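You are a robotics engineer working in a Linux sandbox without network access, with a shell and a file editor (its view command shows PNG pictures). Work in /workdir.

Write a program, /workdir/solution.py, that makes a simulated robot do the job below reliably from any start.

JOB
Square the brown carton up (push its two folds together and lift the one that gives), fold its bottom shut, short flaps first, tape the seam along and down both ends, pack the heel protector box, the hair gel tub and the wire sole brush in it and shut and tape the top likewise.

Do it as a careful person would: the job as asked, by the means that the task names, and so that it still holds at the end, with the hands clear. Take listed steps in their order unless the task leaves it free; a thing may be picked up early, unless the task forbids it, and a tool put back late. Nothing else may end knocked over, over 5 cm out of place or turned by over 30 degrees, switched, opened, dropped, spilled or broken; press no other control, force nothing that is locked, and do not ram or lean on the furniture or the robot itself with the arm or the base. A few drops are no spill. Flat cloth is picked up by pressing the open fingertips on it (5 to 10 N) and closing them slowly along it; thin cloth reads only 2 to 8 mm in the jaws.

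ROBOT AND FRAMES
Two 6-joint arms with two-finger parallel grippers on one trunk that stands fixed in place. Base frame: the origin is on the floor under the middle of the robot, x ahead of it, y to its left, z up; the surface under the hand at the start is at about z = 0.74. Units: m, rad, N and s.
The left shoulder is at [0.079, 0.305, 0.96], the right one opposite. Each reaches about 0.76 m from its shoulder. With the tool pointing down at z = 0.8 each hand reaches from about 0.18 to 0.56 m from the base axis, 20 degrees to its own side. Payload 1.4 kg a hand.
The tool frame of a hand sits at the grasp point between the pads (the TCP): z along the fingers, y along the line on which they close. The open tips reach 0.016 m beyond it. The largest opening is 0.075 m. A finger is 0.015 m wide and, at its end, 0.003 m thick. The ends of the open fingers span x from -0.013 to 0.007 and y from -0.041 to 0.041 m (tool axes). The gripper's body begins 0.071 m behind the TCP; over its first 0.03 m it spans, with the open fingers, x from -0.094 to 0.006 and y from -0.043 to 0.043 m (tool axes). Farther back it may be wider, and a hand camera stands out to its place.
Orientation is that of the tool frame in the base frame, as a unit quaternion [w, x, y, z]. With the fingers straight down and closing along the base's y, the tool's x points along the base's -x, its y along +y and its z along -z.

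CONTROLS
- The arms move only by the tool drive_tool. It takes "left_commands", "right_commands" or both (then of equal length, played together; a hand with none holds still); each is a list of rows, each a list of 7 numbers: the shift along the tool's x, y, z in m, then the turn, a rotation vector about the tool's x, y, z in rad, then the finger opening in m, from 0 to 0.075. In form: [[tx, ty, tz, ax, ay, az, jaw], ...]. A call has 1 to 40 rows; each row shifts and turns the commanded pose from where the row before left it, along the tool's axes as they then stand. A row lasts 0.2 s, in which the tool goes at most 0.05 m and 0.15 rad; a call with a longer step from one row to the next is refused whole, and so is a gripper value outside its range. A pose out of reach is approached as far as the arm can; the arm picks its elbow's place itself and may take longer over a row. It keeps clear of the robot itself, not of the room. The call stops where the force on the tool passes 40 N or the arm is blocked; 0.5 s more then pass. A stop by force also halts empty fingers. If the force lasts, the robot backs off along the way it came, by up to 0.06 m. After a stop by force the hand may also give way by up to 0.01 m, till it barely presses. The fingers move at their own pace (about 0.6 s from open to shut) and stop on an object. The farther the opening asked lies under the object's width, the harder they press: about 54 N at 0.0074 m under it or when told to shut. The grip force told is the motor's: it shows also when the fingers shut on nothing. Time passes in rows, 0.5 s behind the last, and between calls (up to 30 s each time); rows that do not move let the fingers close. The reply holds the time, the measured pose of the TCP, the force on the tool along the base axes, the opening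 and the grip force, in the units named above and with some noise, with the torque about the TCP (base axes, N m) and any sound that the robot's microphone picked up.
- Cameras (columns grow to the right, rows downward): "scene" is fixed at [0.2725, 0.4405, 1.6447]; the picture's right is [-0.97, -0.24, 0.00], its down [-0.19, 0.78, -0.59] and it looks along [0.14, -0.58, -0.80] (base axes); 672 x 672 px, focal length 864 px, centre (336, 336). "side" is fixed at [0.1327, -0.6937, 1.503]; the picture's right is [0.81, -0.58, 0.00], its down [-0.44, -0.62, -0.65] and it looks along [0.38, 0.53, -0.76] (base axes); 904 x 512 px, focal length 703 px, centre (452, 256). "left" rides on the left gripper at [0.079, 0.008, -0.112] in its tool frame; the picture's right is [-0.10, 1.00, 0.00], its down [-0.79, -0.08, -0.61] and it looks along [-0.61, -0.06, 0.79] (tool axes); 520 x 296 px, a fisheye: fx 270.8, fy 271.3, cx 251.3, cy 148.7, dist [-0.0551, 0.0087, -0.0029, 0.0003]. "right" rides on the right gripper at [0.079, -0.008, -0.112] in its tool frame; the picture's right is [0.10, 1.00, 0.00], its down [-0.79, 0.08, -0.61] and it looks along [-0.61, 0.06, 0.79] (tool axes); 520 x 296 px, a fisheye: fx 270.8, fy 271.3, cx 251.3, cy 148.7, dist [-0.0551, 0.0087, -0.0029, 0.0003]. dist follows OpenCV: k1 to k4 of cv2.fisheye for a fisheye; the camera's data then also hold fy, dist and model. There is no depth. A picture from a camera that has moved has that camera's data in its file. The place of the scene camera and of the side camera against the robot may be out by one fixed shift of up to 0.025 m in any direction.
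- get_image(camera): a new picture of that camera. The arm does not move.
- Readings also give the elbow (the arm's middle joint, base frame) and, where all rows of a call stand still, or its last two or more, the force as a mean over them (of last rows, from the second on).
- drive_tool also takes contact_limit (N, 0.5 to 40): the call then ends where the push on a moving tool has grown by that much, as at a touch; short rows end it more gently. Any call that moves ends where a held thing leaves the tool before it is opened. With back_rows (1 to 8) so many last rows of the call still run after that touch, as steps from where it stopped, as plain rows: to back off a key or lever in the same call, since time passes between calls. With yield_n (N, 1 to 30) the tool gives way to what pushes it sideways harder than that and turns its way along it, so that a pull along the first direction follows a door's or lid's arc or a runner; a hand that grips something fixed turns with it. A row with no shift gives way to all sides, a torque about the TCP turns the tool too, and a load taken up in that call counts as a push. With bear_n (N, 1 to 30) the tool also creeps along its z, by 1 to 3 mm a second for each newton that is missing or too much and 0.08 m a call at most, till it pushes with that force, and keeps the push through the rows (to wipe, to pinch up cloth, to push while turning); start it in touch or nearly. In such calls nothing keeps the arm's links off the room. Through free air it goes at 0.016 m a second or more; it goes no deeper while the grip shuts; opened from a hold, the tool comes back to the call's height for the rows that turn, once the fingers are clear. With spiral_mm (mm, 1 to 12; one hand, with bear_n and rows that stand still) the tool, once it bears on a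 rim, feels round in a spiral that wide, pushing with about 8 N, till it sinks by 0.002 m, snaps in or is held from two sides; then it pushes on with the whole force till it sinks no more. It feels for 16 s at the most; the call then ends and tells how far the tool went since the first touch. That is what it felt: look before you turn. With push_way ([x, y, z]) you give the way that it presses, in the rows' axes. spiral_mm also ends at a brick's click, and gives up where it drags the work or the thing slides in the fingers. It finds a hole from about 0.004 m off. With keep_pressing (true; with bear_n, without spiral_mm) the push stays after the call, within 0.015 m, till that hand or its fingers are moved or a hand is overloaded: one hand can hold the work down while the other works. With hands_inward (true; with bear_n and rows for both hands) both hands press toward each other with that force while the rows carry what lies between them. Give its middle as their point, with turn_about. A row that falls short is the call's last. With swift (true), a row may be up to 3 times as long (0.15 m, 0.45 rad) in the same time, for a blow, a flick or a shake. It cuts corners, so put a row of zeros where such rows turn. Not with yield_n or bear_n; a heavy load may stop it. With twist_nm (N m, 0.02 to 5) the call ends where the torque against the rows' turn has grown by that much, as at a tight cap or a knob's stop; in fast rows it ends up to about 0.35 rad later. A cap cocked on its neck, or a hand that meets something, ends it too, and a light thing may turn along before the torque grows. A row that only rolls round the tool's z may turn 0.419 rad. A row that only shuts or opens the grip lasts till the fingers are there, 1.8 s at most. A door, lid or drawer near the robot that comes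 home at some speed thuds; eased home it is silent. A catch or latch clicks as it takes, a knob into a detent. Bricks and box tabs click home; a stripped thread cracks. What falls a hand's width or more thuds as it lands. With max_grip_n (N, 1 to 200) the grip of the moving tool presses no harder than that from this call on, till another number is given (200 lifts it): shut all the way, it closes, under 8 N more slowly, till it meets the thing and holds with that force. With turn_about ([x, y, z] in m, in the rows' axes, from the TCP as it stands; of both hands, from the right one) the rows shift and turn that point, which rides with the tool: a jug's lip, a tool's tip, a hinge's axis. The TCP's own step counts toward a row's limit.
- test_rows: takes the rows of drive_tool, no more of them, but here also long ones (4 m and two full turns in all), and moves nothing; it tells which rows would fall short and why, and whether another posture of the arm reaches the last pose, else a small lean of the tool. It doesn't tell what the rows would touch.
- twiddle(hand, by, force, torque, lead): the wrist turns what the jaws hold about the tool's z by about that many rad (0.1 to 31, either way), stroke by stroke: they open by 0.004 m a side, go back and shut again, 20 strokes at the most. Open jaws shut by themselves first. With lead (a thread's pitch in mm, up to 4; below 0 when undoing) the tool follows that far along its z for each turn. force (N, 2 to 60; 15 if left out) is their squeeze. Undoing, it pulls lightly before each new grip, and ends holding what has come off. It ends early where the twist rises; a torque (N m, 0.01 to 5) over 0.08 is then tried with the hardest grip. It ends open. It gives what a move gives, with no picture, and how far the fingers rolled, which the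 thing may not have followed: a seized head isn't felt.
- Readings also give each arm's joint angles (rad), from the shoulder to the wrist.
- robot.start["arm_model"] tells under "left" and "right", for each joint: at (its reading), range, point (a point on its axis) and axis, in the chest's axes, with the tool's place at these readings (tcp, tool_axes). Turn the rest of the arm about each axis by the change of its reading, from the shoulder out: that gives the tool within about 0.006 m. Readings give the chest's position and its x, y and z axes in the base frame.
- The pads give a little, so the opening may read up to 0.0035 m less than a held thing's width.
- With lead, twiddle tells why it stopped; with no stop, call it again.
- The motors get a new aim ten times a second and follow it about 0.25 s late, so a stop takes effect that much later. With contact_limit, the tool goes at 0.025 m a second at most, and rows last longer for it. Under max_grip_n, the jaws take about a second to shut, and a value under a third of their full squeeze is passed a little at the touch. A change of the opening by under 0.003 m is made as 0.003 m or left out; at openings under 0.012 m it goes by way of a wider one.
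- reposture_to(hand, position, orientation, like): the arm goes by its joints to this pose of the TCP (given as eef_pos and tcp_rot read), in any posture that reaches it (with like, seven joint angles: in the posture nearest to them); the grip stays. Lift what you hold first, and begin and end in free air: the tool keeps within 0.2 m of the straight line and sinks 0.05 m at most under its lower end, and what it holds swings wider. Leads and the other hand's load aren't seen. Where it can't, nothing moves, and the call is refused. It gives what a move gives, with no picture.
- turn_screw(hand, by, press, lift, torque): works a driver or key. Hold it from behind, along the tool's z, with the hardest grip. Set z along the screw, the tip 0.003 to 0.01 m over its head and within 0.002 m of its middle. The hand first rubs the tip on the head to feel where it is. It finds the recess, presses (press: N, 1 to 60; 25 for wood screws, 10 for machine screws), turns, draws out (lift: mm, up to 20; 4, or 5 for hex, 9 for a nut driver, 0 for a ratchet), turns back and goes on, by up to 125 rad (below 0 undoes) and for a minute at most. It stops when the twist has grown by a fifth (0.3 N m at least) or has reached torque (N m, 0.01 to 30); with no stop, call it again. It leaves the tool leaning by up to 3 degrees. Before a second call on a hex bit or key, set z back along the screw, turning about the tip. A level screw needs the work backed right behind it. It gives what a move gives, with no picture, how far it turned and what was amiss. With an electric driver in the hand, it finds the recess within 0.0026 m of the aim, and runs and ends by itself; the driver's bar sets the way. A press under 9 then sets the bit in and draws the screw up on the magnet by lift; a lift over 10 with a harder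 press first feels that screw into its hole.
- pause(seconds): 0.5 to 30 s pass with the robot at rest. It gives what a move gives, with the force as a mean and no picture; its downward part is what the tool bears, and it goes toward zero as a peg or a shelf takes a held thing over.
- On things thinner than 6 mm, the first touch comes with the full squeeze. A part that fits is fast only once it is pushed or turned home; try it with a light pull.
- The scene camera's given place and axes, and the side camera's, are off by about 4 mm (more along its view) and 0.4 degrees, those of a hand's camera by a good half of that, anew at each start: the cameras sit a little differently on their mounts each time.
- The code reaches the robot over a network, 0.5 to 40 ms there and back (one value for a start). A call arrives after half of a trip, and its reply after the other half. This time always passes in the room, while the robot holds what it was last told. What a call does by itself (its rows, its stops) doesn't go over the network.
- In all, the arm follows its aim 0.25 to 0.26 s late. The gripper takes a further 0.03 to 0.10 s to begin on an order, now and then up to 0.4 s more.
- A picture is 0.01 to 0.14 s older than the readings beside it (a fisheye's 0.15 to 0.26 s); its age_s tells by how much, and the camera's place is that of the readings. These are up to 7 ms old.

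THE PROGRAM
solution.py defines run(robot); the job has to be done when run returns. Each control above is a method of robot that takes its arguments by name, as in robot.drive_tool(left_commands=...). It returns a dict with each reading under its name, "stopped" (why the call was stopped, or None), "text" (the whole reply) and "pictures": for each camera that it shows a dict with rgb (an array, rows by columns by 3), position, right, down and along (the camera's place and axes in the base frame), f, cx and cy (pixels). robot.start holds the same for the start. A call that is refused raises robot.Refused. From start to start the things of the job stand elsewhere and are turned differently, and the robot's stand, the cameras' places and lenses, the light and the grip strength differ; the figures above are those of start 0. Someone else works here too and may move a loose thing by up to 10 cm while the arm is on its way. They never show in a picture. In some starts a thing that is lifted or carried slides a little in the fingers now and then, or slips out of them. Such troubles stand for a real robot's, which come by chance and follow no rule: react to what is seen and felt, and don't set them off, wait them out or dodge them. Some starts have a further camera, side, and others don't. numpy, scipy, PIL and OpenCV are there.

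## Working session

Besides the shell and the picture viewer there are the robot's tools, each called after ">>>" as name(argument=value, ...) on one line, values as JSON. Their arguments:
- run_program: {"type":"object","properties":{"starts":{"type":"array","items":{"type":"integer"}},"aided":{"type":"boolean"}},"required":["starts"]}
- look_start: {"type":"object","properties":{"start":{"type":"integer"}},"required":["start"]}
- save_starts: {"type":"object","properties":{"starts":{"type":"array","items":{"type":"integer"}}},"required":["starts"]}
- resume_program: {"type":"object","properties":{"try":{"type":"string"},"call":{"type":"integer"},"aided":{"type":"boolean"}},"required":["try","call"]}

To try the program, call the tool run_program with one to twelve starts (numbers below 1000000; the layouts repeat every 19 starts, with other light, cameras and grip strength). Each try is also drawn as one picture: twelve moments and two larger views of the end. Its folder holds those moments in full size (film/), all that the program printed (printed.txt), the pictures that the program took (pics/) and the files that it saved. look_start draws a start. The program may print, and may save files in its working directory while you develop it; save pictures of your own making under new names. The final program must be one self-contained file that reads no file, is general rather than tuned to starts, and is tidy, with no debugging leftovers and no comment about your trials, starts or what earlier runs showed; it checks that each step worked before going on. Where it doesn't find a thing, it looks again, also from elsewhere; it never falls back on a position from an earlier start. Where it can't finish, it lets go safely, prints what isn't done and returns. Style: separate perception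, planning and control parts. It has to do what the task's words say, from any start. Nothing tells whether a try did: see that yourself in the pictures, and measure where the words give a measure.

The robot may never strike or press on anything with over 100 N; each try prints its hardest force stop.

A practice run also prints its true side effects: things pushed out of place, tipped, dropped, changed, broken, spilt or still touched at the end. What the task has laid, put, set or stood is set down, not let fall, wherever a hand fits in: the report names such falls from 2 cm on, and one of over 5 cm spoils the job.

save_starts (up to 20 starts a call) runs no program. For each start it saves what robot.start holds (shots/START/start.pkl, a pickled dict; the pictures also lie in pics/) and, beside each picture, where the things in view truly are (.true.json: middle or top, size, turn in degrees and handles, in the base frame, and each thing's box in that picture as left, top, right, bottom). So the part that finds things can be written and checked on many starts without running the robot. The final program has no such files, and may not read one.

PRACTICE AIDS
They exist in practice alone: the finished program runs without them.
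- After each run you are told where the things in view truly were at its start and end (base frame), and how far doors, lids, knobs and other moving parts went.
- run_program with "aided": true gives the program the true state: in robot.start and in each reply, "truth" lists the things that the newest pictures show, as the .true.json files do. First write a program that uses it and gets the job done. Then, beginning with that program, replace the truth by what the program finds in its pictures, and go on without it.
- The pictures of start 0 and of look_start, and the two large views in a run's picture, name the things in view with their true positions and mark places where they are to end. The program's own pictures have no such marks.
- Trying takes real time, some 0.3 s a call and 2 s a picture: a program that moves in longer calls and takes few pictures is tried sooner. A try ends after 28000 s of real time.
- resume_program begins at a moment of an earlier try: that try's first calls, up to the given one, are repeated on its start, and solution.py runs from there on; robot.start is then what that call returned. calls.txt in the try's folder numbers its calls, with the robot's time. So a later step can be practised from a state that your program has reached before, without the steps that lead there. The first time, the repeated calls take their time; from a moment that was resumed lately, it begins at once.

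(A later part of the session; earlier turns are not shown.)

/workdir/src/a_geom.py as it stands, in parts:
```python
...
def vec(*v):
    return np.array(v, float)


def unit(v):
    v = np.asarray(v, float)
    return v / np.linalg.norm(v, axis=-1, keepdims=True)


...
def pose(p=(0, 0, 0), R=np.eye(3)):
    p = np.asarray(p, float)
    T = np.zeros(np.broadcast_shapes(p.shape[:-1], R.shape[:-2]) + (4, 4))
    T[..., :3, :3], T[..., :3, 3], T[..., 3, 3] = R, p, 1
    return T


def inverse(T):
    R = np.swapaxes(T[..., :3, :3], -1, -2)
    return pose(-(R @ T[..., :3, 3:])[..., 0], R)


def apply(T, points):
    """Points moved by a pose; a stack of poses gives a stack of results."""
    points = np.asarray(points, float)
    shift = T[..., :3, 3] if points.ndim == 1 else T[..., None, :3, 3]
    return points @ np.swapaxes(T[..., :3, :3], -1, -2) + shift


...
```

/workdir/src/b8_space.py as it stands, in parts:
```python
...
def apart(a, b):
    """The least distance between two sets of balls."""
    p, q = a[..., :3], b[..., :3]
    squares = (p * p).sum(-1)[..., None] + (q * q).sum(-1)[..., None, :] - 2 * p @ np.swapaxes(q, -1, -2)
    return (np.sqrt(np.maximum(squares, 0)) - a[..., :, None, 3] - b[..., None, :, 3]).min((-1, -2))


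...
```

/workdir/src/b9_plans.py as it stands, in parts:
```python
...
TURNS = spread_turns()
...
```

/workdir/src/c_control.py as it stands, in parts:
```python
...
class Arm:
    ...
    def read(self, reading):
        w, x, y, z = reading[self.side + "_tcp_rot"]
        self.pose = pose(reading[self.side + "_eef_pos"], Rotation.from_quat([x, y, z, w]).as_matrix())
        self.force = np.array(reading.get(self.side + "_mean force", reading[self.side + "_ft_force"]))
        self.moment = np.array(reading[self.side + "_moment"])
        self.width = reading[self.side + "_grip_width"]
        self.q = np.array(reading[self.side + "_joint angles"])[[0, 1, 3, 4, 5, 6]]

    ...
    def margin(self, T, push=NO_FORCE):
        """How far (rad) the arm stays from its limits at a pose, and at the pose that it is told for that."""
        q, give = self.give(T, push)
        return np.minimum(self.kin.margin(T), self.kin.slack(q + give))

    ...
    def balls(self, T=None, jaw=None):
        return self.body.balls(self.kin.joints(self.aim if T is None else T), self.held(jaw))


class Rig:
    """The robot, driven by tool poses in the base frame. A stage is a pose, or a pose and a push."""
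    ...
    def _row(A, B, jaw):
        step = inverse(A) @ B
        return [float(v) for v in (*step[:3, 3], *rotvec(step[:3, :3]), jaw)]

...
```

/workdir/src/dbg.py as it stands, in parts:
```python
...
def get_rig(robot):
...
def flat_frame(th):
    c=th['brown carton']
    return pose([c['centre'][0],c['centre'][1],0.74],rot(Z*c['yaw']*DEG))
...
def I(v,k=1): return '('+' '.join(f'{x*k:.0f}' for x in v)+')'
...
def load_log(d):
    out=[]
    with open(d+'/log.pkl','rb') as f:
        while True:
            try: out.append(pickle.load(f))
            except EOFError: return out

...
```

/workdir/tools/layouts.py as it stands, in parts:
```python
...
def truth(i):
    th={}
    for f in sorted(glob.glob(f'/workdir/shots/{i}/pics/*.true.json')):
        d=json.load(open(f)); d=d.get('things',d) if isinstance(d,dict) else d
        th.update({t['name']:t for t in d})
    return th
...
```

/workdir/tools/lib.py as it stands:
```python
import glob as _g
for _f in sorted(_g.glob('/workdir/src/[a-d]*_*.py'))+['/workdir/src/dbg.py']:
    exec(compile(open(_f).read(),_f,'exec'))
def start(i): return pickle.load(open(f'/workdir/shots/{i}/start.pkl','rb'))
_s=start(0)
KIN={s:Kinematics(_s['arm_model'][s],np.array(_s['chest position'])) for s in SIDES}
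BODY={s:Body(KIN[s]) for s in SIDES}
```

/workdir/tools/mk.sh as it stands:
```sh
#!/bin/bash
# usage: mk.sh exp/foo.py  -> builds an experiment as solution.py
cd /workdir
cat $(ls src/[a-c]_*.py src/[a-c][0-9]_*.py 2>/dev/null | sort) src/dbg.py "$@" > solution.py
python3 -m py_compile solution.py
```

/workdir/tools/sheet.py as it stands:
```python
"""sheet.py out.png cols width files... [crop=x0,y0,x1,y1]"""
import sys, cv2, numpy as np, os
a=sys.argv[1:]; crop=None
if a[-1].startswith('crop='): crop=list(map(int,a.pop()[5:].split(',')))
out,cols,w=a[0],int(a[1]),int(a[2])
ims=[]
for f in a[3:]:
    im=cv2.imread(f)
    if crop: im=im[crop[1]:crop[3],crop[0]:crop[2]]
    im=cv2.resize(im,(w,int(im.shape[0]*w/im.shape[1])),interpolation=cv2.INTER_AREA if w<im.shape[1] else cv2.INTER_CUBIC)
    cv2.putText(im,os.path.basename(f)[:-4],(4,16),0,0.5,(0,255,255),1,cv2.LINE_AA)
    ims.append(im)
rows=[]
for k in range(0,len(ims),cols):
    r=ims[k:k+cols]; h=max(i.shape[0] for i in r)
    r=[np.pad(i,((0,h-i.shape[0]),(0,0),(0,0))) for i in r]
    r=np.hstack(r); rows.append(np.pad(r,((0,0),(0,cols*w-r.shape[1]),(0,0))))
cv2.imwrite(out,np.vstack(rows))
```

```bash
cd /workdir; for r in 011 020 022; do echo "== $r"; sed -n '/^def see(rig/,$p' runs/${r}_start15/solution.py | sed -n '/^def run/,$p' | cut -c1-260; cut -c1-200 runs/${r}_start15/printed.txt | tail -7; done; cat exp/e3.py
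```

```text
== 011
[th120] R(447 -154 872) lag(6 8 16) F(-1 0 4) C[0.414 -0.111 0.742] y-86 t0|W 119 119|b 0 0 0 0|t 0 ? 0 0  
[th135] R(446 -129 852) lag(7 12 17) F(-6 1 4) C[0.414 -0.112 0.742] y-86 t0|W 135 135|b 0 0 0 0|t 0 ? 0 0  
[th145] R(445 -124 850) lag(7 4 33) F(-4 -4 12) C[0.414 -0.112 0.742] y-86 t0|W 135 135|b 0 0 0 0|t 0 ? 0 0  
MARK  t 82.6 call 26
[free] R(454 -261 937) lag(-0 1 -4) F(-1 0 -2) C[0.413 -0.108 0.742] y-86 t0|W 86 86|b 0 0 ? 0|t 0 0 0 0  
86.4
86.4
== 020
def run(robot):
    rig=get_rig(robot); L,R=rig.arms
    rig.move(L,shifted(L.aim,vec(0.03,0,0.0)),shifted(L.aim,vec(0.03,0.03,0.06)),speed=0.05); rig.rest(1)
    th=see(rig); c=true_carton(th); st(rig,'stand',[L]); B=true_blocks(th)
    def at(side,a,arm,F=0,out=0.0,rho=0.052):
        Fl=c.flap(side,-1,a*DEG); n=c.wall(side)[:3,1]
        z=unit(-Z*math.cos(20*DEG)-n*math.sin(20*DEG)+X*0.3)
        Rm=axes(z,Y)
        off=-X*0.02
        return (tip_pose(apply(Fl,[0,0.0036+0.003+out,rho])+off,Rm),-Fl[:3,1]*F)
    sides={L:2,R:0}
    for a in (R,L): rig.travel(a,at(sides[a],0,a,out=0.03)[0],B,jaw=SHUT)
    mark(rig)
    now=0
    for goal in (90,125):
        rig.follow({a:[at(sides[a],now,a)] for a in (L,R)},speed=0.08)
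        for g in np.arange(now+30,goal+29,30).clip(0,goal):
            rig.follow({a:[at(sides[a],x,a,3) for x in (g-20,g-10,g)] for a in (L,R)},speed=0.06); st(rig,f'f{g}')
        snap(rig,f'f{goal}','side')
        rig.follow({a:[at(sides[a],x,a) for x in np.arange(goal,-1,-15)] for a in (L,R)},speed=0.1); st(rig,'free',[])
        now=int(things(rig.reply).get('brown carton left bottom flap',{'now':30})['now'])-5
    mark(rig)
    snap(rig,'end','side')
[free] box(478 -98 854) yaw-66 up(0 -0 -100)|W 77 77|b 13 13 -2 -1|t -0 0 -0 1  
[f38] L(429 -24 962) lag(-1 4 4) F(-2 6 2) R(487 -180 961) lag(0 -3 4) F(1 -3 3) box(479 -97 854) yaw-64 up(-0 -0 -100)|W 76 76|b 25 25 -4 -4|t -0 0 -0 1  
[f68] L(431 -34 956) lag(1 13 17) F(-4 7 8) R(496 -180 946) lag(10 -22 8) F(6 -5 8) box(480 -97 854) yaw-64 up(0 0 -100)|W 76 76|b 38 29 -8 -5|t -0 0 -0 1  
[f98] L(436 -41 945) lag(6 12 33) F(-8 10 11) R(507 -184 929) lag(20 -33 18) F(2 -7 9) box(483 -95 854) yaw-64 up(-0 -0 -100)|W 76 76|b 53 30 -15 -5|t -0 0 -3 5  
[f125] L(441 -38 907) lag(11 9 19) F(0 2 6) R(511 -183 912) lag(24 -26 24) F(3 -3 12) box(477 -84 854) yaw-64 up(-0 -0 -100)|W 87 87|b 102 15 -3 -1|t -0 0 -2 2  
[free] box(455 -54 854) yaw-65 up(0 0 -100)|W 86 86|b 53 14 -3 -1|t -0 0 -1 1  
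MARK  t 146.4 call 43
== 022
def run(robot):
    rig=get_rig(robot); L,R=rig.arms
    th=see(rig); c=true_carton(th); B=true_blocks(th)
    def lean_axes(c,side,lean,pitch=0.25):
        u=c.frame[:3,0]; fwd=np.cross(Z,u); n=u*(1 if side==0 else -1)
        return axes(unit(-Z-n*math.tan(lean)+fwd*pitch),-u)
    sides={L:2,R:0}
    def corner(side,skew,out=0,F=0):
        cc=Carton(c.frame,skew*DEG); W=cc.wall(side)
        ends=[apply(W,[s*0.048,0.0036+0.003+out,-0.025]) for s in (1,-1)]
        ref=Carton(c.frame,-0.3); k=int(np.argmax([np.linalg.norm(apply(ref.wall(side),[s*0.048,0,0])-c.frame[:3,3]) for s in (1,-1)]))
        return (tip_pose(ends[k],lean_axes(c,side,30*DEG)),-W[:3,1]*F)
    s0=c.skew/DEG
    for a in (R,L): rig.travel(a,corner(sides[a],s0,0.025)[0],B,jaw=SHUT)
    rig.follow({a:[corner(sides[a],s0)] for a in (L,R)},speed=0.06); st(rig,'touch')
    rig.follow({a:[corner(sides[a],s,0,3) for s in (0,15)] for a in (L,R)},speed=0.04); st(rig,'squared')
    rig.follow({a:[corner(sides[a],-4,0.02)] for a in (L,R)},speed=0.05); th=see(rig); st(rig,'free'); c=true_carton(th); B=true_blocks(th)
    def at(side,a,F=0,out=0.0):
        k=np.clip((a-60)/70,0,1)
        Fl=c.flap(side,-1,a*DEG); near=-np.cross(Z,c.frame[:3,0])
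        return (tip_pose(apply(Fl,[0,0.0036+0.003+out,0.052-0.008*k])+near*0.01,lean_axes(c,side,(20-10*k)*DEG,0.3)),-Fl[:3,1]*F)
    for a in (R,L): rig.travel(a,at(sides[a],0,out=0.02)[0],B,jaw=SHUT)
    mark(rig)
    for g in (30,60,90,120,140):
        rig.follow({a:[at(sides[a],x,min(6,2+x/10)) for x in (g-20,g-10,g)] for a in (L,R)},speed=0.06); st(rig,f'f{g}')
    print('apart',apart(L.balls(L.pose),R.balls(R.pose)))
    rig.follow({a:[at(sides[a],x) for x in np.arange(140,40,-15)]+[shifted(at(sides[a],50)[0],Z*0.03)] for a in (L,R)},speed=0.1)
    th=see(rig); st(rig,'seen',[])
    mark(rig); snap(rig,'short','side')
[f60] L(437 -43 958) lag(-3 6 13) F(2 4 9) R(505 -175 952) lag(5 -7 8) F(4 -4 10) box(489 -104 854) yaw-67 up(-0 -0 -100)|W 75 75|b 40 38 -9 -9|t -0 0 0 1  
[f90] L(445 -50 948) lag(5 7 29) F(3 -1 14) R(507 -168 944) lag(8 -9 25) F(-1 -4 12) box(494 -104 854) yaw-67 up(0 0 -100)|W 77 77|b 52 50 -13 -12|t -0 0 -3 6  
[f120] L(446 -40 891) lag(6 12 -5) F(1 -0 3) R(496 -170 896) lag(-3 -6 0) F(2 1 4) box(487 -99 854) yaw-68 up(0 0 -100)|W 88 88|b 128 119 -1 -1|t -0 0 2 0  
[f140] L(441 -26 876) lag(1 18 -8) F(-6 4 0) R(493 -182 876) lag(-5 -9 -7) F(-2 2 3) box(486 -99 854) yaw-68 up(-0 -0 -100)|W 88 88|b 156 150 -1 -1|t -0 0 3 0  
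apart 0.09167858247265981
[seen] box(487 -100 854) yaw-66 up(-0 -0 -100)|W 87 87|b 81 78 -1 -1|t -0 0 1 0  
MARK  t 150.9 call 50
def run(robot):
    rig=get_rig(robot); L,R=rig.arms
    C=MEM['C']; yaw=yaw_of(C)+90*DEG
    l0,r0=L.told.copy(),R.told.copy()
    rng=np.random.default_rng(0)
    for k in range(22):
        d=vec(rng.uniform(-.02,.02),rng.uniform(-.01,.03),rng.uniform(-.045,-.02)); w=rng.uniform(-.1,.1,3)
        m=vec(1,-1,1)
        rig.follow({L:[pose(l0[:3,3]+d,rot(w)@l0[:3,:3])],R:[pose(r0[:3,3]+d*m,rot(w)@r0[:3,:3])]},speed=0.1)
        rig.follow({L:[L.told]*4,R:[R.told]*4})
```

```bash
cd /workdir; head -5 runs/022_start15/printed.txt | cut -c1-220; for r in 011 004; do echo "== $r"; tac runs/${r}_start15/solution.py | sed '/^def run/q' | tac | cut -c1-240; done; cut -c1-200 runs/011_start15/printed.txt | head -12; ls runs | tr '\n' ' '
```

```text
resume at [130.2      0.4305   0.0344   0.9608   0.4862  -0.2406   0.9639] nearest 0.0002828427124746124
!!MARGIN right -0.181
   TEXT right hand out of reach, approached as far as the arm can: row 4 (row 4: joint 4 at its end (1 is at the shoulder); short by 0.013 m and 0.035 rad)
!!MARGIN right -0.158
   TEXT right hand out of reach, approached as far as the arm can: row 2 (row 2: joint 4 at its end (1 is at the shoulder); short by 0.012 m and 0.017 rad)
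== 011
def run(robot):
    rig=get_rig(robot); L,R=rig.arms
    b=R.pose.copy(); U=vec(0.07,-1,0)
    def at(th): return shifted(b,0.13*(U*(math.cos(th*DEG)-math.cos(106*DEG))+Z*(math.sin(th*DEG)-math.sin(106*DEG))))
    def rad(th): return U*math.cos(th*DEG)+Z*math.sin(th*DEG)
    def tan(th): return -U*math.sin(th*DEG)+Z*math.cos(th*DEG)
    rig.move(R,R.loaded(b,-rad(106)*5+tan(106)*1.5))
    rig.move(L,shifted(L.pose,vec(0,0.07,0.03)),shifted(L.pose,vec(-0.05,0.2,0.12)),speed=0.1); st(rig,'left away')
    for th in (120,135,145):
        rig.move(R,R.loaded(at(th),-rad(th)*4+tan(th)*1.5),speed=0.05); st(rig,f'th{th}',[R])
    mark(rig)
    snap(rig,'d','scene','side')
    rig.move(R,*[shifted(at(th),Z*0.01) for th in (130,110,90,70)],shifted(at(70),Z*0.06),speed=0.08); st(rig,'free',[R])
    for k in range(2):
        rig.rest(4); print(W(rig))
    snap(rig,'e','scene','side')
== 004
def run(robot):
    rig=get_rig(robot); L,R=rig.arms
    C=flat_frame(things(robot.start)); yaw=yaw_of(C)+90*DEG
    RL=hand(yaw,10*DEG,-40*DEG); RR=hand(yaw,10*DEG,30*DEG)
    l=lambda u,z: tip_pose(apply(C,[u,0,z]),RL)
    r=lambda u,z: tip_pose(apply(C,[u,0,z]),RR)
    rig.follow({L:[l(-.115,.12),l(-.115,.02)],R:[r(.245,.12),r(.245,.02)]},{L:SHUT,R:SHUT})
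    rig.follow({L:[l(-.115,-.004)],R:[r(.245,-.002)]},speed=0.03)
    snap(rig,'b','side','scene'); MEM['C']=C; mark(rig)
    for d in (0.0,0.01,0.02,0.03):
        rig.follow({L:[l(-.1+d,-.004)],R:[r(.23-d,0)]},speed=0.03); st(rig,f'd{d}')
    snap(rig,'c','left','right')
    for z in (0.01,0.02,0.03,0.05):
        rig.follow({R:[r(.23-d,z)]},speed=0.03); st(rig,f'z{z}')
    snap(rig,'d','scene','left','right')
resume at [73.8     0.439   0.0022  0.7503  0.4485 -0.1821  0.8838] nearest 0.0002828427124745917
[left away] L(389 202 868) lag(0 -0 -2) F(2 0 -3) R(448 -182 883) lag(6 7 16) F(2 -1 6) C[0.414 -0.111 0.742] y-86 t0|W 105 105|b 0 0 0 0|t 0 ? 0 0  
[th120] R(447 -154 872) lag(6 8 16) F(-1 0 4) C[0.414 -0.111 0.742] y-86 t0|W 119 119|b 0 0 0 0|t 0 ? 0 0  
[th135] R(446 -129 852) lag(7 12 17) F(-6 1 4) C[0.414 -0.112 0.742] y-86 t0|W 135 135|b 0 0 0 0|t 0 ? 0 0  
[th145] R(445 -124 850) lag(7 4 33) F(-4 -4 12) C[0.414 -0.112 0.742] y-86 t0|W 135 135|b 0 0 0 0|t 0 ? 0 0  
MARK  t 82.6 call 26
[free] R(454 -261 937) lag(-0 1 -4) F(-1 0 -2) C[0.413 -0.108 0.742] y-86 t0|W 86 86|b 0 0 ? 0|t 0 0 0 0  
86.4
86.4
002_start0 003_start15 004_start15 005_start15 006_start15 007_start15 008_start15 009_start15 010_start15 011_start15 012_start15 013_start15 014_start15 015_start15 016_start15 017_start15 018_start15 019_start15 020_start15 021_start15 022_start15 023_start15 024_start15 025_start15 026_start15 027_start15 028_start15 029_start15 030_start15 031_start15 032_start15 033_start15 034_start15 035_start15 036_start15 037_start15 038_start15 039_start15 040_start15 
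```

```bash
cd /workdir; for r in 009 010; do echo "== $r"; tac runs/${r}_start15/solution.py | sed '/^def run/q' | tac | cut -c1-240; cut -c1-150 runs/${r}_start15/printed.txt | head -14; done; python3 tools/layouts.py >/dev/null
```

```text
== 009
def run(robot):
    rig=get_rig(robot); L,R=rig.arms
    log=load_log('/workdir/runs/008_start15')
    L.told=log[-1]['left']['told']; R.told=log[-1]['right']['told']; L.jaw=R.jaw=0
    a,b=log[-3]['left']['pose'],log[-3]['right']['pose']
    U=unit(b[:3,3]-a[:3,3]); U[2]=0
    snap(rig,'c','left','right')
    for F in (22,24,26,28,30,32):
        rig.follow({L:[L.loaded(a,U*F-Z*3)],R:[R.loaded(b,-U*F+Z*1.5)]},speed=0.04,spin=0.2); st(rig,f'F{F}')
        print(things(rig.reply)['brown carton left wall']['now'])
        if np.linalg.norm(L.pose[:3,3]-R.pose[:3,3])<0.32: break
    snap(rig,'d','scene','left','right','side')
resume at [59.7     0.4362 -0.0159  0.758   0.4544 -0.3489  0.7644] nearest 0.11248164294674932
[F22] L(436 -16 758) lag(11 81 -60) F(-0 20 2) R(455 -348 765) lag(33 -93 -37) F(-1 -19 0) C[0.433 -0.117 0.742] y-93 t0|W 3 3|b 0 0 0 ?|t 0 0 0 0  
3.4
[F24] L(436 -16 759) lag(14 88 -68) F(0 21 1) R(456 -347 767) lag(37 -100 -39) F(0 -23 -1) C[0.434 -0.116 0.742] y-92 t0|W 4 4|b 0 0 0 ?|t 0 0 0 0  
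4.1
[F26] L(436 -17 759) lag(16 95 -75) F(0 22 3) R(455 -345 768) lag(39 -105 -42) F(-4 -20 2) C[0.435 -0.116 0.742] y-91 t0|W 5 5|b 0 0 0 ?|t 0 0 0 0  
4.8
[F28] L(436 -18 758) lag(19 102 -84) F(-5 27 4) R(455 -345 768) lag(42 -113 -47) F(0 -26 2) C[0.435 -0.116 0.742] y-91 t0|W 5 5|b 0 0 0 ?|t 0 0 0 0  
4.8
[F30] L(436 -18 760) lag(22 108 -91) F(-5 28 0) R(455 -344 769) lag(45 -119 -51) F(3 -28 1) C[0.435 -0.116 0.742] y-91 t0|W 5 5|b 0 0 0 ?|t 0 0 0 0  
4.9
[F32] L(436 -18 759) lag(25 115 -99) F(-4 31 1) R(455 -344 771) lag(47 -125 -55) F(3 -31 1) C[0.435 -0.116 0.742] y-91 t0|W 6 6|b 0 0 0 ?|t 0 0 0 0  
5.7
== 010
def run(robot):
    rig=get_rig(robot); L,R=rig.arms
    log=load_log('/workdir/runs/008_start15')
    L.told=log[-1]['left']['told']; R.told=log[-1]['right']['told']; L.jaw=R.jaw=0
    a,b=log[-3]['left']['pose'],log[-3]['right']['pose']
    U=unit(b[:3,3]-a[:3,3]); U[2]=0
    def at(th): return shifted(b,0.13*(U*(math.cos(th*DEG)-1)+Z*(math.sin(th*DEG)-0.035)))
    a2=tip_pose(apply(a,FINGERTIP),hand(0,10*DEG,-55*DEG))
    for th,F in ((8,20),(14,14),(20,8),(30,5),(45,3),(60,2),(75,2),(90,1),(100,1),(110,1)):
        g=math.atan2(0.13*math.sin(th*DEG),0.2+0.13*math.cos(th*DEG))
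        d=U*math.cos(g)+Z*math.sin(g)
        rig.follow({L:[L.loaded(a if th<40 else a2,U*F-Z*3)],R:[R.loaded(at(th),-d*F)]},speed=0.05,spin=0.2); st(rig,f'th{th}')
        if th in (20,60,110): snap(rig,f'th{th}','scene','right','left')
    mark(rig)
    rig.move(R,shifted(R.told,U*0.08+Z*0.03),speed=0.05); st(rig,'free')
    for k in range(3):
        rig.rest(4); print(things(rig.reply)['brown carton left wall']['now'])
    snap(rig,'d','scene','side')
resume at [59.7     0.4362 -0.0159  0.758   0.4544 -0.3489  0.7644] nearest 0.11248164294674932
[th8] L(436 -15 758) lag(9 74 -53) F(-0 17 2) R(454 -349 770) lag(31 -84 -32) F(2 -19 -0) C[0.433 -0.117 0.742] y-93 t0|W 6 6|b 0 0 0 0|t 0 ? 0 0  
[th14] L(436 -14 757) lag(6 51 -31) F(3 11 3) R(452 -349 782) lag(19 -61 -22) F(-1 -13 -1) C[0.432 -0.117 0.742] y-93 t0|W 11 11|b 0 0 0 0|t 0 ? 0 0  
[th20] L(436 -12 756) lag(5 26 -10) F(3 5 1) R(453 -348 795) lag(11 -37 -12) F(2 -9 -1) C[0.434 -0.116 0.745] y-92 t2|W 12 12|b 0 0 0 0|t 0 ? 0 0  
[th30] L(436 -11 756) lag(6 14 -1) F(0 4 4) R(456 -346 814) lag(10 -30 -10) F(-4 -4 1) C[0.435 -0.115 0.753] y-92 t6|W 9 9|b 0 0 0 0|t 0 ? ? 0  
[th45] L(437 -2 750) lag(8 6 8) F(-1 4 5) R(459 -334 843) lag(11 -28 -5) F(-4 -5 0) C[0.436 -0.109 0.762] y-91 t12|W 9 9|b 0 0 0 0|t 0 ? ? 0  
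[th60] L(439 2 750) lag(10 8 10) F(-1 7 4) R(462 -322 864) lag(14 -38 -5) F(-3 -7 0) C[0.439 -0.104 0.769] y-91 t15|W 9 9|b 0 0 0 0|t 0 ? ? 0  
[th75] L(439 2 751) lag(10 8 10) F(-0 6 4) R(456 -271 874) lag(10 -18 -7) F(8 -4 1) C[0.42 -0.109 0.742] y-87 t0|W 64 64|b 0 0 0 0|t 0 ? ? 0  
[th90] L(439 2 750) lag(10 5 13) F(-0 4 5) R(452 -234 886) lag(6 -11 0) F(-4 -2 -0) C[0.415 -0.11 0.743] y-86 t0|W 82 82|b 0 0 0 0|t 0 ? ? 0  
[th100] L(439 2 750) lag(10 5 13) F(-1 4 6) R(450 -208 888) lag(5 -7 5) F(2 -1 4) C[0.415 -0.11 0.743] y-86 t1|W 94 94|b 0 0 0 0|t 0 ? ? 0  
[th110] L(439 2 750) lag(10 5 13) F(-2 5 5) R(449 -182 884) lag(5 -3 7) F(6 -2 4) C[0.415 -0.11 0.743] y-86 t1|W 106 106|b 0 0 0 0|t 0 ? ? 0  
MARK  t 73.8 call 20
[free] L(439 2 750) lag(9 5 13) F(-1 5 5) R(448 -259 909) lag(-0 1 2) F(-7 2 -1) C[0.414 -0.111 0.742] y-86 t0|W 52 52|b 0 0 0 0|t 0 0 ? 0  
52.2
```

View /workdir/tmp/a.png

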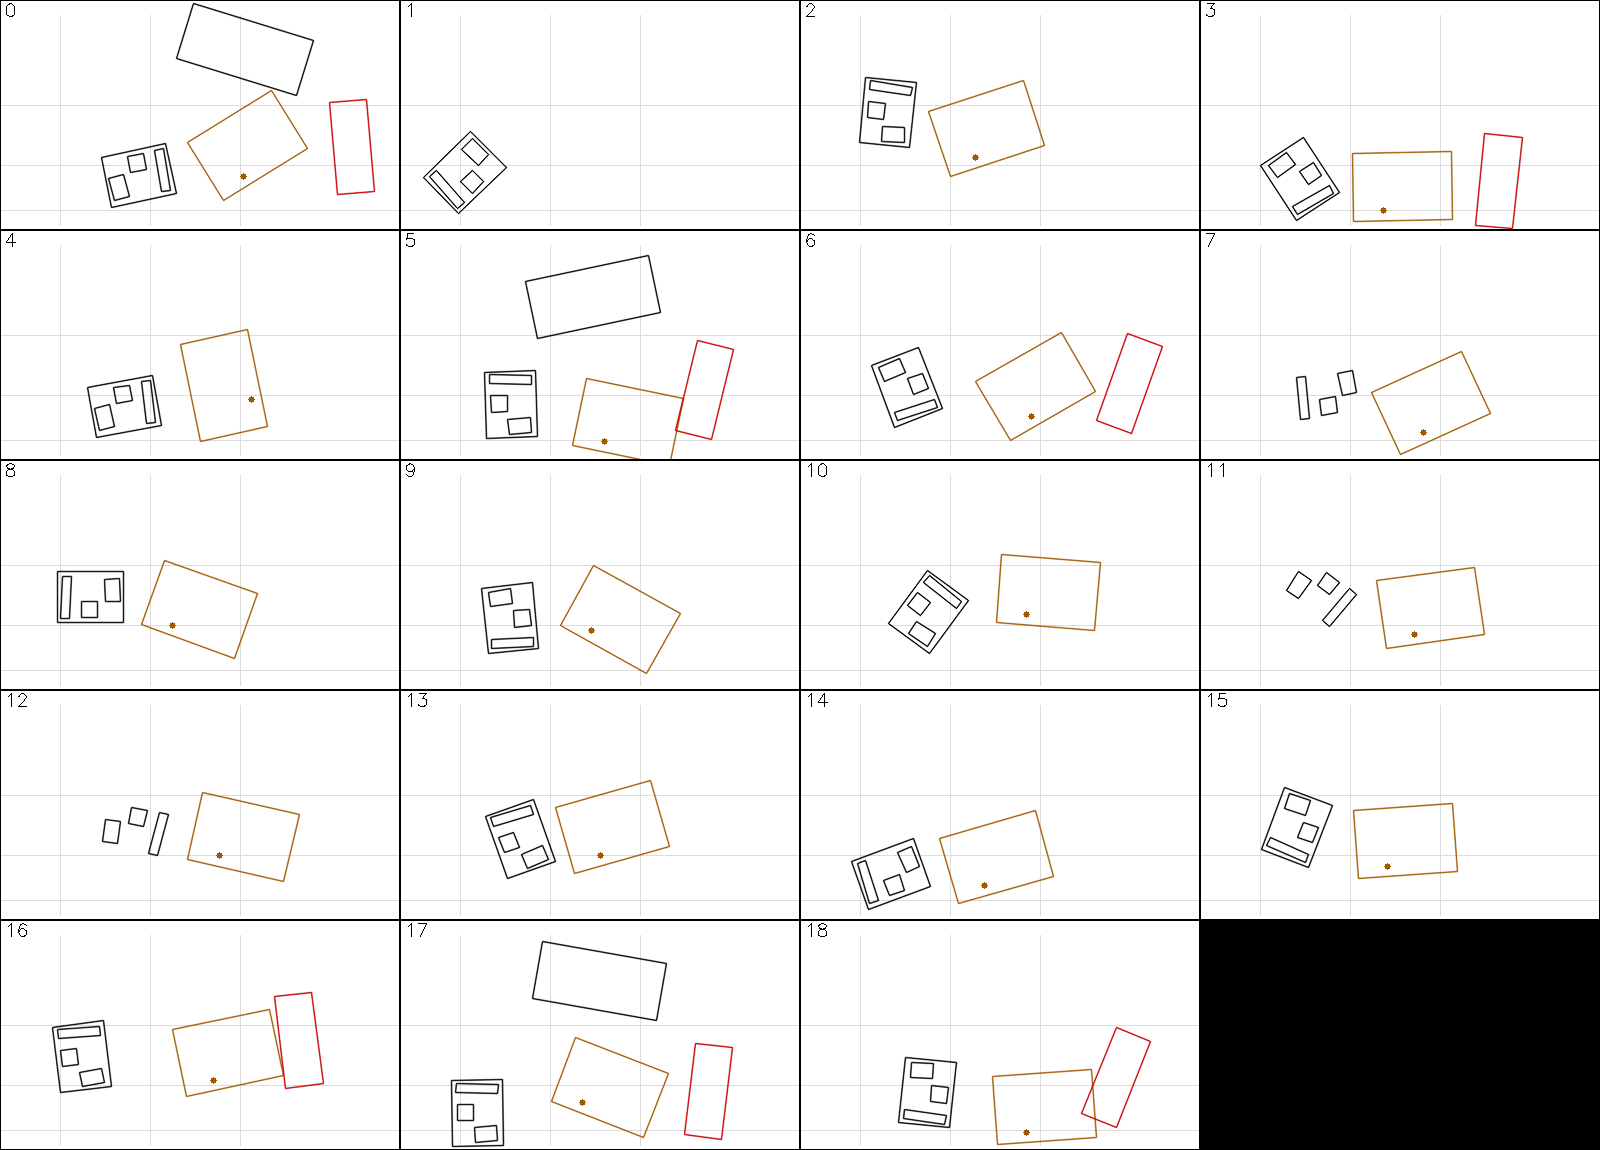

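```bash
cd /workdir; cat > tmp/t.py <<'E'
exec(open('/workdir/tools/layouts.py').read().split("if __name__")[0])
for i in range(19):
    th=truth(i); s=start(i)
    if 'brown carton' not in th: print(i,list(s['pictures']),[k[6:] for k in th if 'brown' in k][:3]); continue
    F=flat_frame(th); b=th.get('brown carton back wall'); l=th.get('brown carton left wall'); f=th.get('brown carton back bottom flap') or th.get('brown carton front bottom flap')
    g=th.get('red tape gun')
    print(i,'side' in s['pictures'],th['brown carton']['centre'][:2],th['brown carton']['yaw'],b and (I(apply(inverse(F),b['centre']),1000),b['now']),l and l['now'],f and I(apply(inverse(F),f['centre']),1000), g and (g['centre'][:2],g['yaw']))
E
python3 tmp/t.py;  python3 tools/sheet.py tmp/a.png 4 380 $(for i in 4 5 16 18; do echo shots/$i/pics/000_scene.png; done)
```

```text
0 True [0.43, -0.27] -58.0 ('(130 -1 10)', 178.0) 2.0 (129 -82 10) ([0.46, -0.673], 5.0)
1 ['scene', 'right', 'left', 'side'] ['carton inside', 'carton front bottom flap', 'carton back bottom flap']
2 True [0.501, -0.06] -72.0 ('(131 1 10)', 178.0) 2.0 (130 -81 10) None
3 True [0.327, -0.109] -89.0 ('(130 -0 10)', 178.0) 2.0 (130 -81 10) ([0.346, -0.496], -6.0)
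4 True [0.368, -0.26] 12.0 ('(130 0 10)', 178.0) 2.0 (130 -81 10) None
5 True [0.323, -0.197] -102.0 ('(130 1 10)', 178.0) 2.0 (130 -80 10) ([0.417, -0.515], -14.0)
6 True [0.396, -0.23] -60.0 ('(130 1 10)', 178.0) 2.0 (130 -81 10) ([0.438, -0.598], -20.0)
7 True [0.346, -0.212] -65.0 ('(130 -0 10)', 178.0) 2.0 (131 -82 10) None
8 True [0.475, -0.103] -110.0 ('(129 1 10)', 178.0) 2.0 (130 -80 10) None
9 True [0.45, -0.177] -119.0 ('(130 1 10)', 178.0) 2.0 (130 -80 10) None
10 True [0.514, -0.263] -95.0 ('(130 0 10)', 178.0) 2.0 (130 -81 10) None
11 True [0.448, -0.204] -82.0 ('(130 -0 10)', 178.0) 2.0 (130 -81 10) None
12 True [0.475, -0.248] -103.0 ('(130 -1 10)', 178.0) 2.0 (130 -82 10) None
13 True [0.476, -0.146] -74.0 ('(130 -1 10)', 178.0) 2.0 (129 -82 10) None
14 True [0.374, -0.094] -74.0 ('(130 1 10)', 178.0) 2.0 (131 -80 10) None
15 True [0.442, -0.12] -86.0 ('(130 -1 10)', 178.0) 2.0 (130 -82 10) None
16 True [0.494, -0.196] -78.0 ('(130 -1 10)', 178.0) 2.0 (129 -83 10) ([0.549, -0.496], 7.0)
17 True [0.415, -0.138] -111.0 ('(130 -1 10)', 178.0) 2.0 (130 -81 10) ([0.379, -0.529], -7.0)
18 True [0.323, -0.25] -86.0 ('(130 -0 10)', 178.0) 2.0 (131 -81 10) ([0.425, -0.554], -22.0)
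```

View /workdir/tmp/a.png

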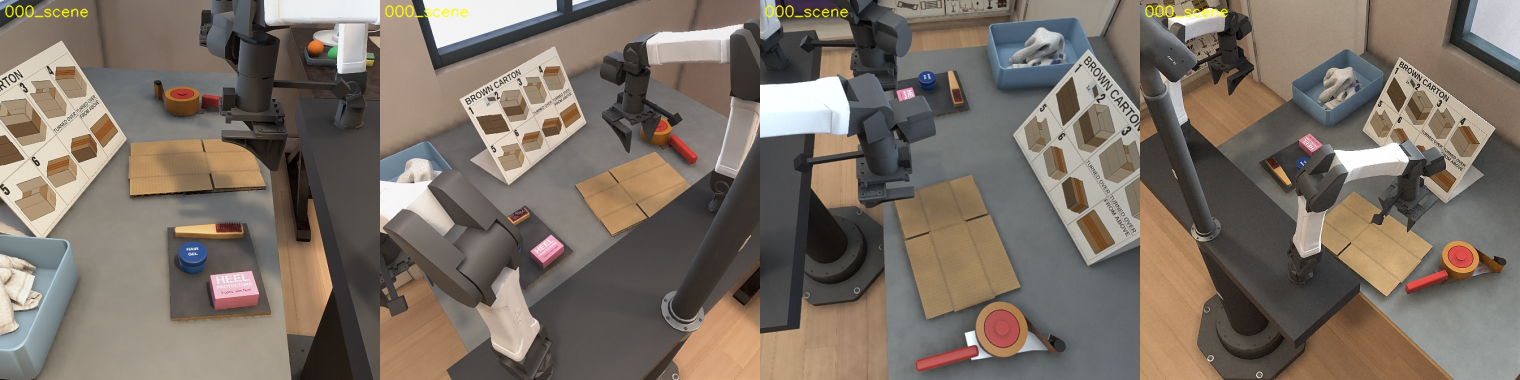

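```bash
cd /workdir
cat > exp/p1.py <<'E'
def run(robot):
    rig=get_rig(robot); L,R=rig.arms; rng=np.random.default_rng(1); out=[]
    def rows(A,path,jaw):
        P=[A]+path; return [Rig._row(a,b,jaw) for a,b in zip(P,P[1:])]
    n=0
    while n<130:
        TR=pose([rng.uniform(.3,.5),rng.uniform(-.25,.12),rng.uniform(.85,1.05)],TURNS[rng.integers(len(TURNS))])
        if R.kin.margin(TR)<0.15: continue
        Rl=TURNS[rng.integers(len(TURNS))]; p=TR[:3,3]+rng.normal(0,0.05,3); d=unit(vec(0,1,0)+rng.normal(0,0.4,3))
        path=[pose(p+d*s,Rl) for s in np.arange(0.3,-0.1,-0.004)]
        gaps=np.array([apart(L.balls(T,0.0),R.balls(TR,0.0)) for T in path])
        if gaps.min()>-0.01 or gaps[0]<0.08: continue
        i=int(np.argmax(gaps<0.07)); path=path[i:i+36]; gaps=gaps[i:i+36]
        if gaps.min()>-0.005 or L.kin.margin(np.array(path)).min()<0.1: continue
        n+=1
        try: t=robot.test_rows(left_commands=rows(L.told,[L.told,path[0]]+path,0.0),right_commands=rows(R.told,[TR,TR]+[TR]*len(path),0.0))['text']
        except robot.Refused as e: t='REF'+str(e)
        out.append((TR,path,t))
        if n<3: print(t[:500])
    pickle.dump(out,open('probe.pkl','wb'))
E
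tools/mk.sh exp/p1.py; python3 - <<'E'
exec(open('/workdir/tools/lib.py').read())
print(min(e['truth']['brown carton left wall']['now'] for e in load_log('runs/014_start15') if 'brown carton left wall' in e['truth']))
E
```

```text
2.0
```

>>> run_program(starts=[15], aided=true)

```text
start 15: the program ran to its end; ended at 38 s after 130 calls; force stops 0; side effects: none; picture: runs/041_start15/film.png
truly, at the start (base frame, m): brown carton middle [0.442, -0.12, 0.742], turned -86.0 degrees; heel protector box middle [0.568, 0.175, 0.764], turned 72.0 degrees; brown carton inside top [0.4, -0.123, 0.808], turned -86.0 degrees; hair gel tub middle [0.475, 0.141, 0.766], turned 69.0 degrees; wire sole brush middle [0.416, 0.207, 0.761], turned 66.0 degrees; brown carton left bottom flap middle [0.362, -0.09, 0.748], turned to 0.0 degrees (shut 90.0, open 0.0); brown carton front bottom flap middle [0.361, -0.125, 0.742], turned to 0.0 degrees (shut 90.0, open 0.0); brown carton left wall middle [0.44, -0.085, 0.748], turned to 2.0 degrees (shut 90.0, open 0.0); goods board middle [0.492, 0.177, 0.744], turned 69.0 degrees; brown carton back bottom flap middle [0.369, -0.255, 0.75], turned to 0.0 degrees (shut 90.0, open 0.0); brown carton right bottom flap middle [0.375, -0.29, 0.744], turned to -0.0 degrees (shut 90.0, open 0.0); brown carton back wall middle [0.45, -0.25, 0.75], turned to 178.0 degrees (shut 90.0, open 0.0); brown carton left top flap middle [0.517, -0.08, 0.748], turned to 0.0 degrees (shut 90.0, open 0.0); brown carton front top flap middle [0.523, -0.115, 0.742], turned to 0.0 degrees (shut 90.0, open 0.0); brown carton right wall middle [0.452, -0.285, 0.744], turned to 2.0 degrees (shut 90.0, open 0.0); brown carton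 back top flap middle [0.531, -0.245, 0.75], turned to 0.0 degrees (shut 90.0, open 0.0)
truly, at the end (base frame, m): brown carton middle [0.442, -0.12, 0.742], turned -86.0 degrees; heel protector box middle [0.568, 0.175, 0.764], turned 72.0 degrees; brown carton inside top [0.4, -0.123, 0.808], turned -86.0 degrees; hair gel tub middle [0.475, 0.141, 0.766], turned 69.0 degrees; wire sole brush middle [0.416, 0.207, 0.761], turned 66.0 degrees; brown carton left bottom flap middle [0.362, -0.09, 0.748], turned to 0.0 degrees (shut 90.0, open 0.0); brown carton front bottom flap middle [0.361, -0.125, 0.742], turned to 0.0 degrees (shut 90.0, open 0.0); brown carton left wall middle [0.44, -0.085, 0.748], turned to 2.0 degrees (shut 90.0, open 0.0); goods board middle [0.492, 0.177, 0.744], turned 69.0 degrees; brown carton back bottom flap middle [0.369, -0.255, 0.75], turned to 0.0 degrees (shut 90.0, open 0.0); brown carton right bottom flap middle [0.375, -0.29, 0.744], turned to -0.0 degrees (shut 90.0, open 0.0); brown carton back wall middle [0.45, -0.25, 0.75], turned to 178.0 degrees (shut 90.0, open 0.0); brown carton left top flap middle [0.517, -0.08, 0.748], turned to 0.0 degrees (shut 90.0, open 0.0); brown carton front top flap middle [0.523, -0.115, 0.742], turned to 0.0 degrees (shut 90.0, open 0.0); brown carton right wall middle [0.452, -0.285, 0.744], turned to 2.0 degrees (shut 90.0, open 0.0); brown carton back top flap middle [0.531, -0.245, 0.75], turned to 0.0 degrees (shut 90.0, open 0.0)
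truly, parts that move: brown carton left bottom flap turns from 90 (shut) to 0 (open) degrees: 0 at the start, 0 to 0 on the way, 0 at the end; brown carton front bottom flap turns from 90 (shut) to 0 (open) degrees: 0 at the start, 0 to 0 on the way, 0 at the end; brown carton left wall turns from 90 (shut) to 0 (open) degrees: 2 at the start, 2 to 2 on the way, 2 at the end; brown carton back bottom flap turns from 90 (shut) to 0 (open) degrees: 0 at the start, 0 to 0 on the way, 0 at the end; brown carton right bottom flap turns from 90 (shut) to 0 (open) degrees: -0 at the start, -0 to -0 on the way, -0 at the end; brown carton back wall turns from 90 (shut) to 0 (open) degrees: 178 at the start, 178 to 178 on the way, 178 at the end; brown carton left top flap turns from 90 (shut) to 0 (open) degrees: 0 at the start, 0 to 0 on the way, 0 at the end; brown carton front top flap turns from 90 (shut) to 0 (open) degrees: 0 at the start, 0 to 0 on the way, 0 at the end
left hand would fall short: row 32, 33, 34, 35, 36, 37, 38 (row 32: the arm would meet the other arm; short by 0.004 m and 0.0 rad; no clear posture reaches the last pose from here)
right hand would fall short: row 1, 2, 3, 4, 5, 6, 7, 8, 9, 10, 11, 12, 13, 14, 15, 16, 17, 18, 19, 20, 21, 22, 23, 24, 25, 26, 27, 28, 29, 30, 31, 32, 33, 34, 35, 36, 37, 38 (row 1: the arm would meet the other arm; short by 0.106 m and 1.379 rad; another posture of the arm reaches the last pose)
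```

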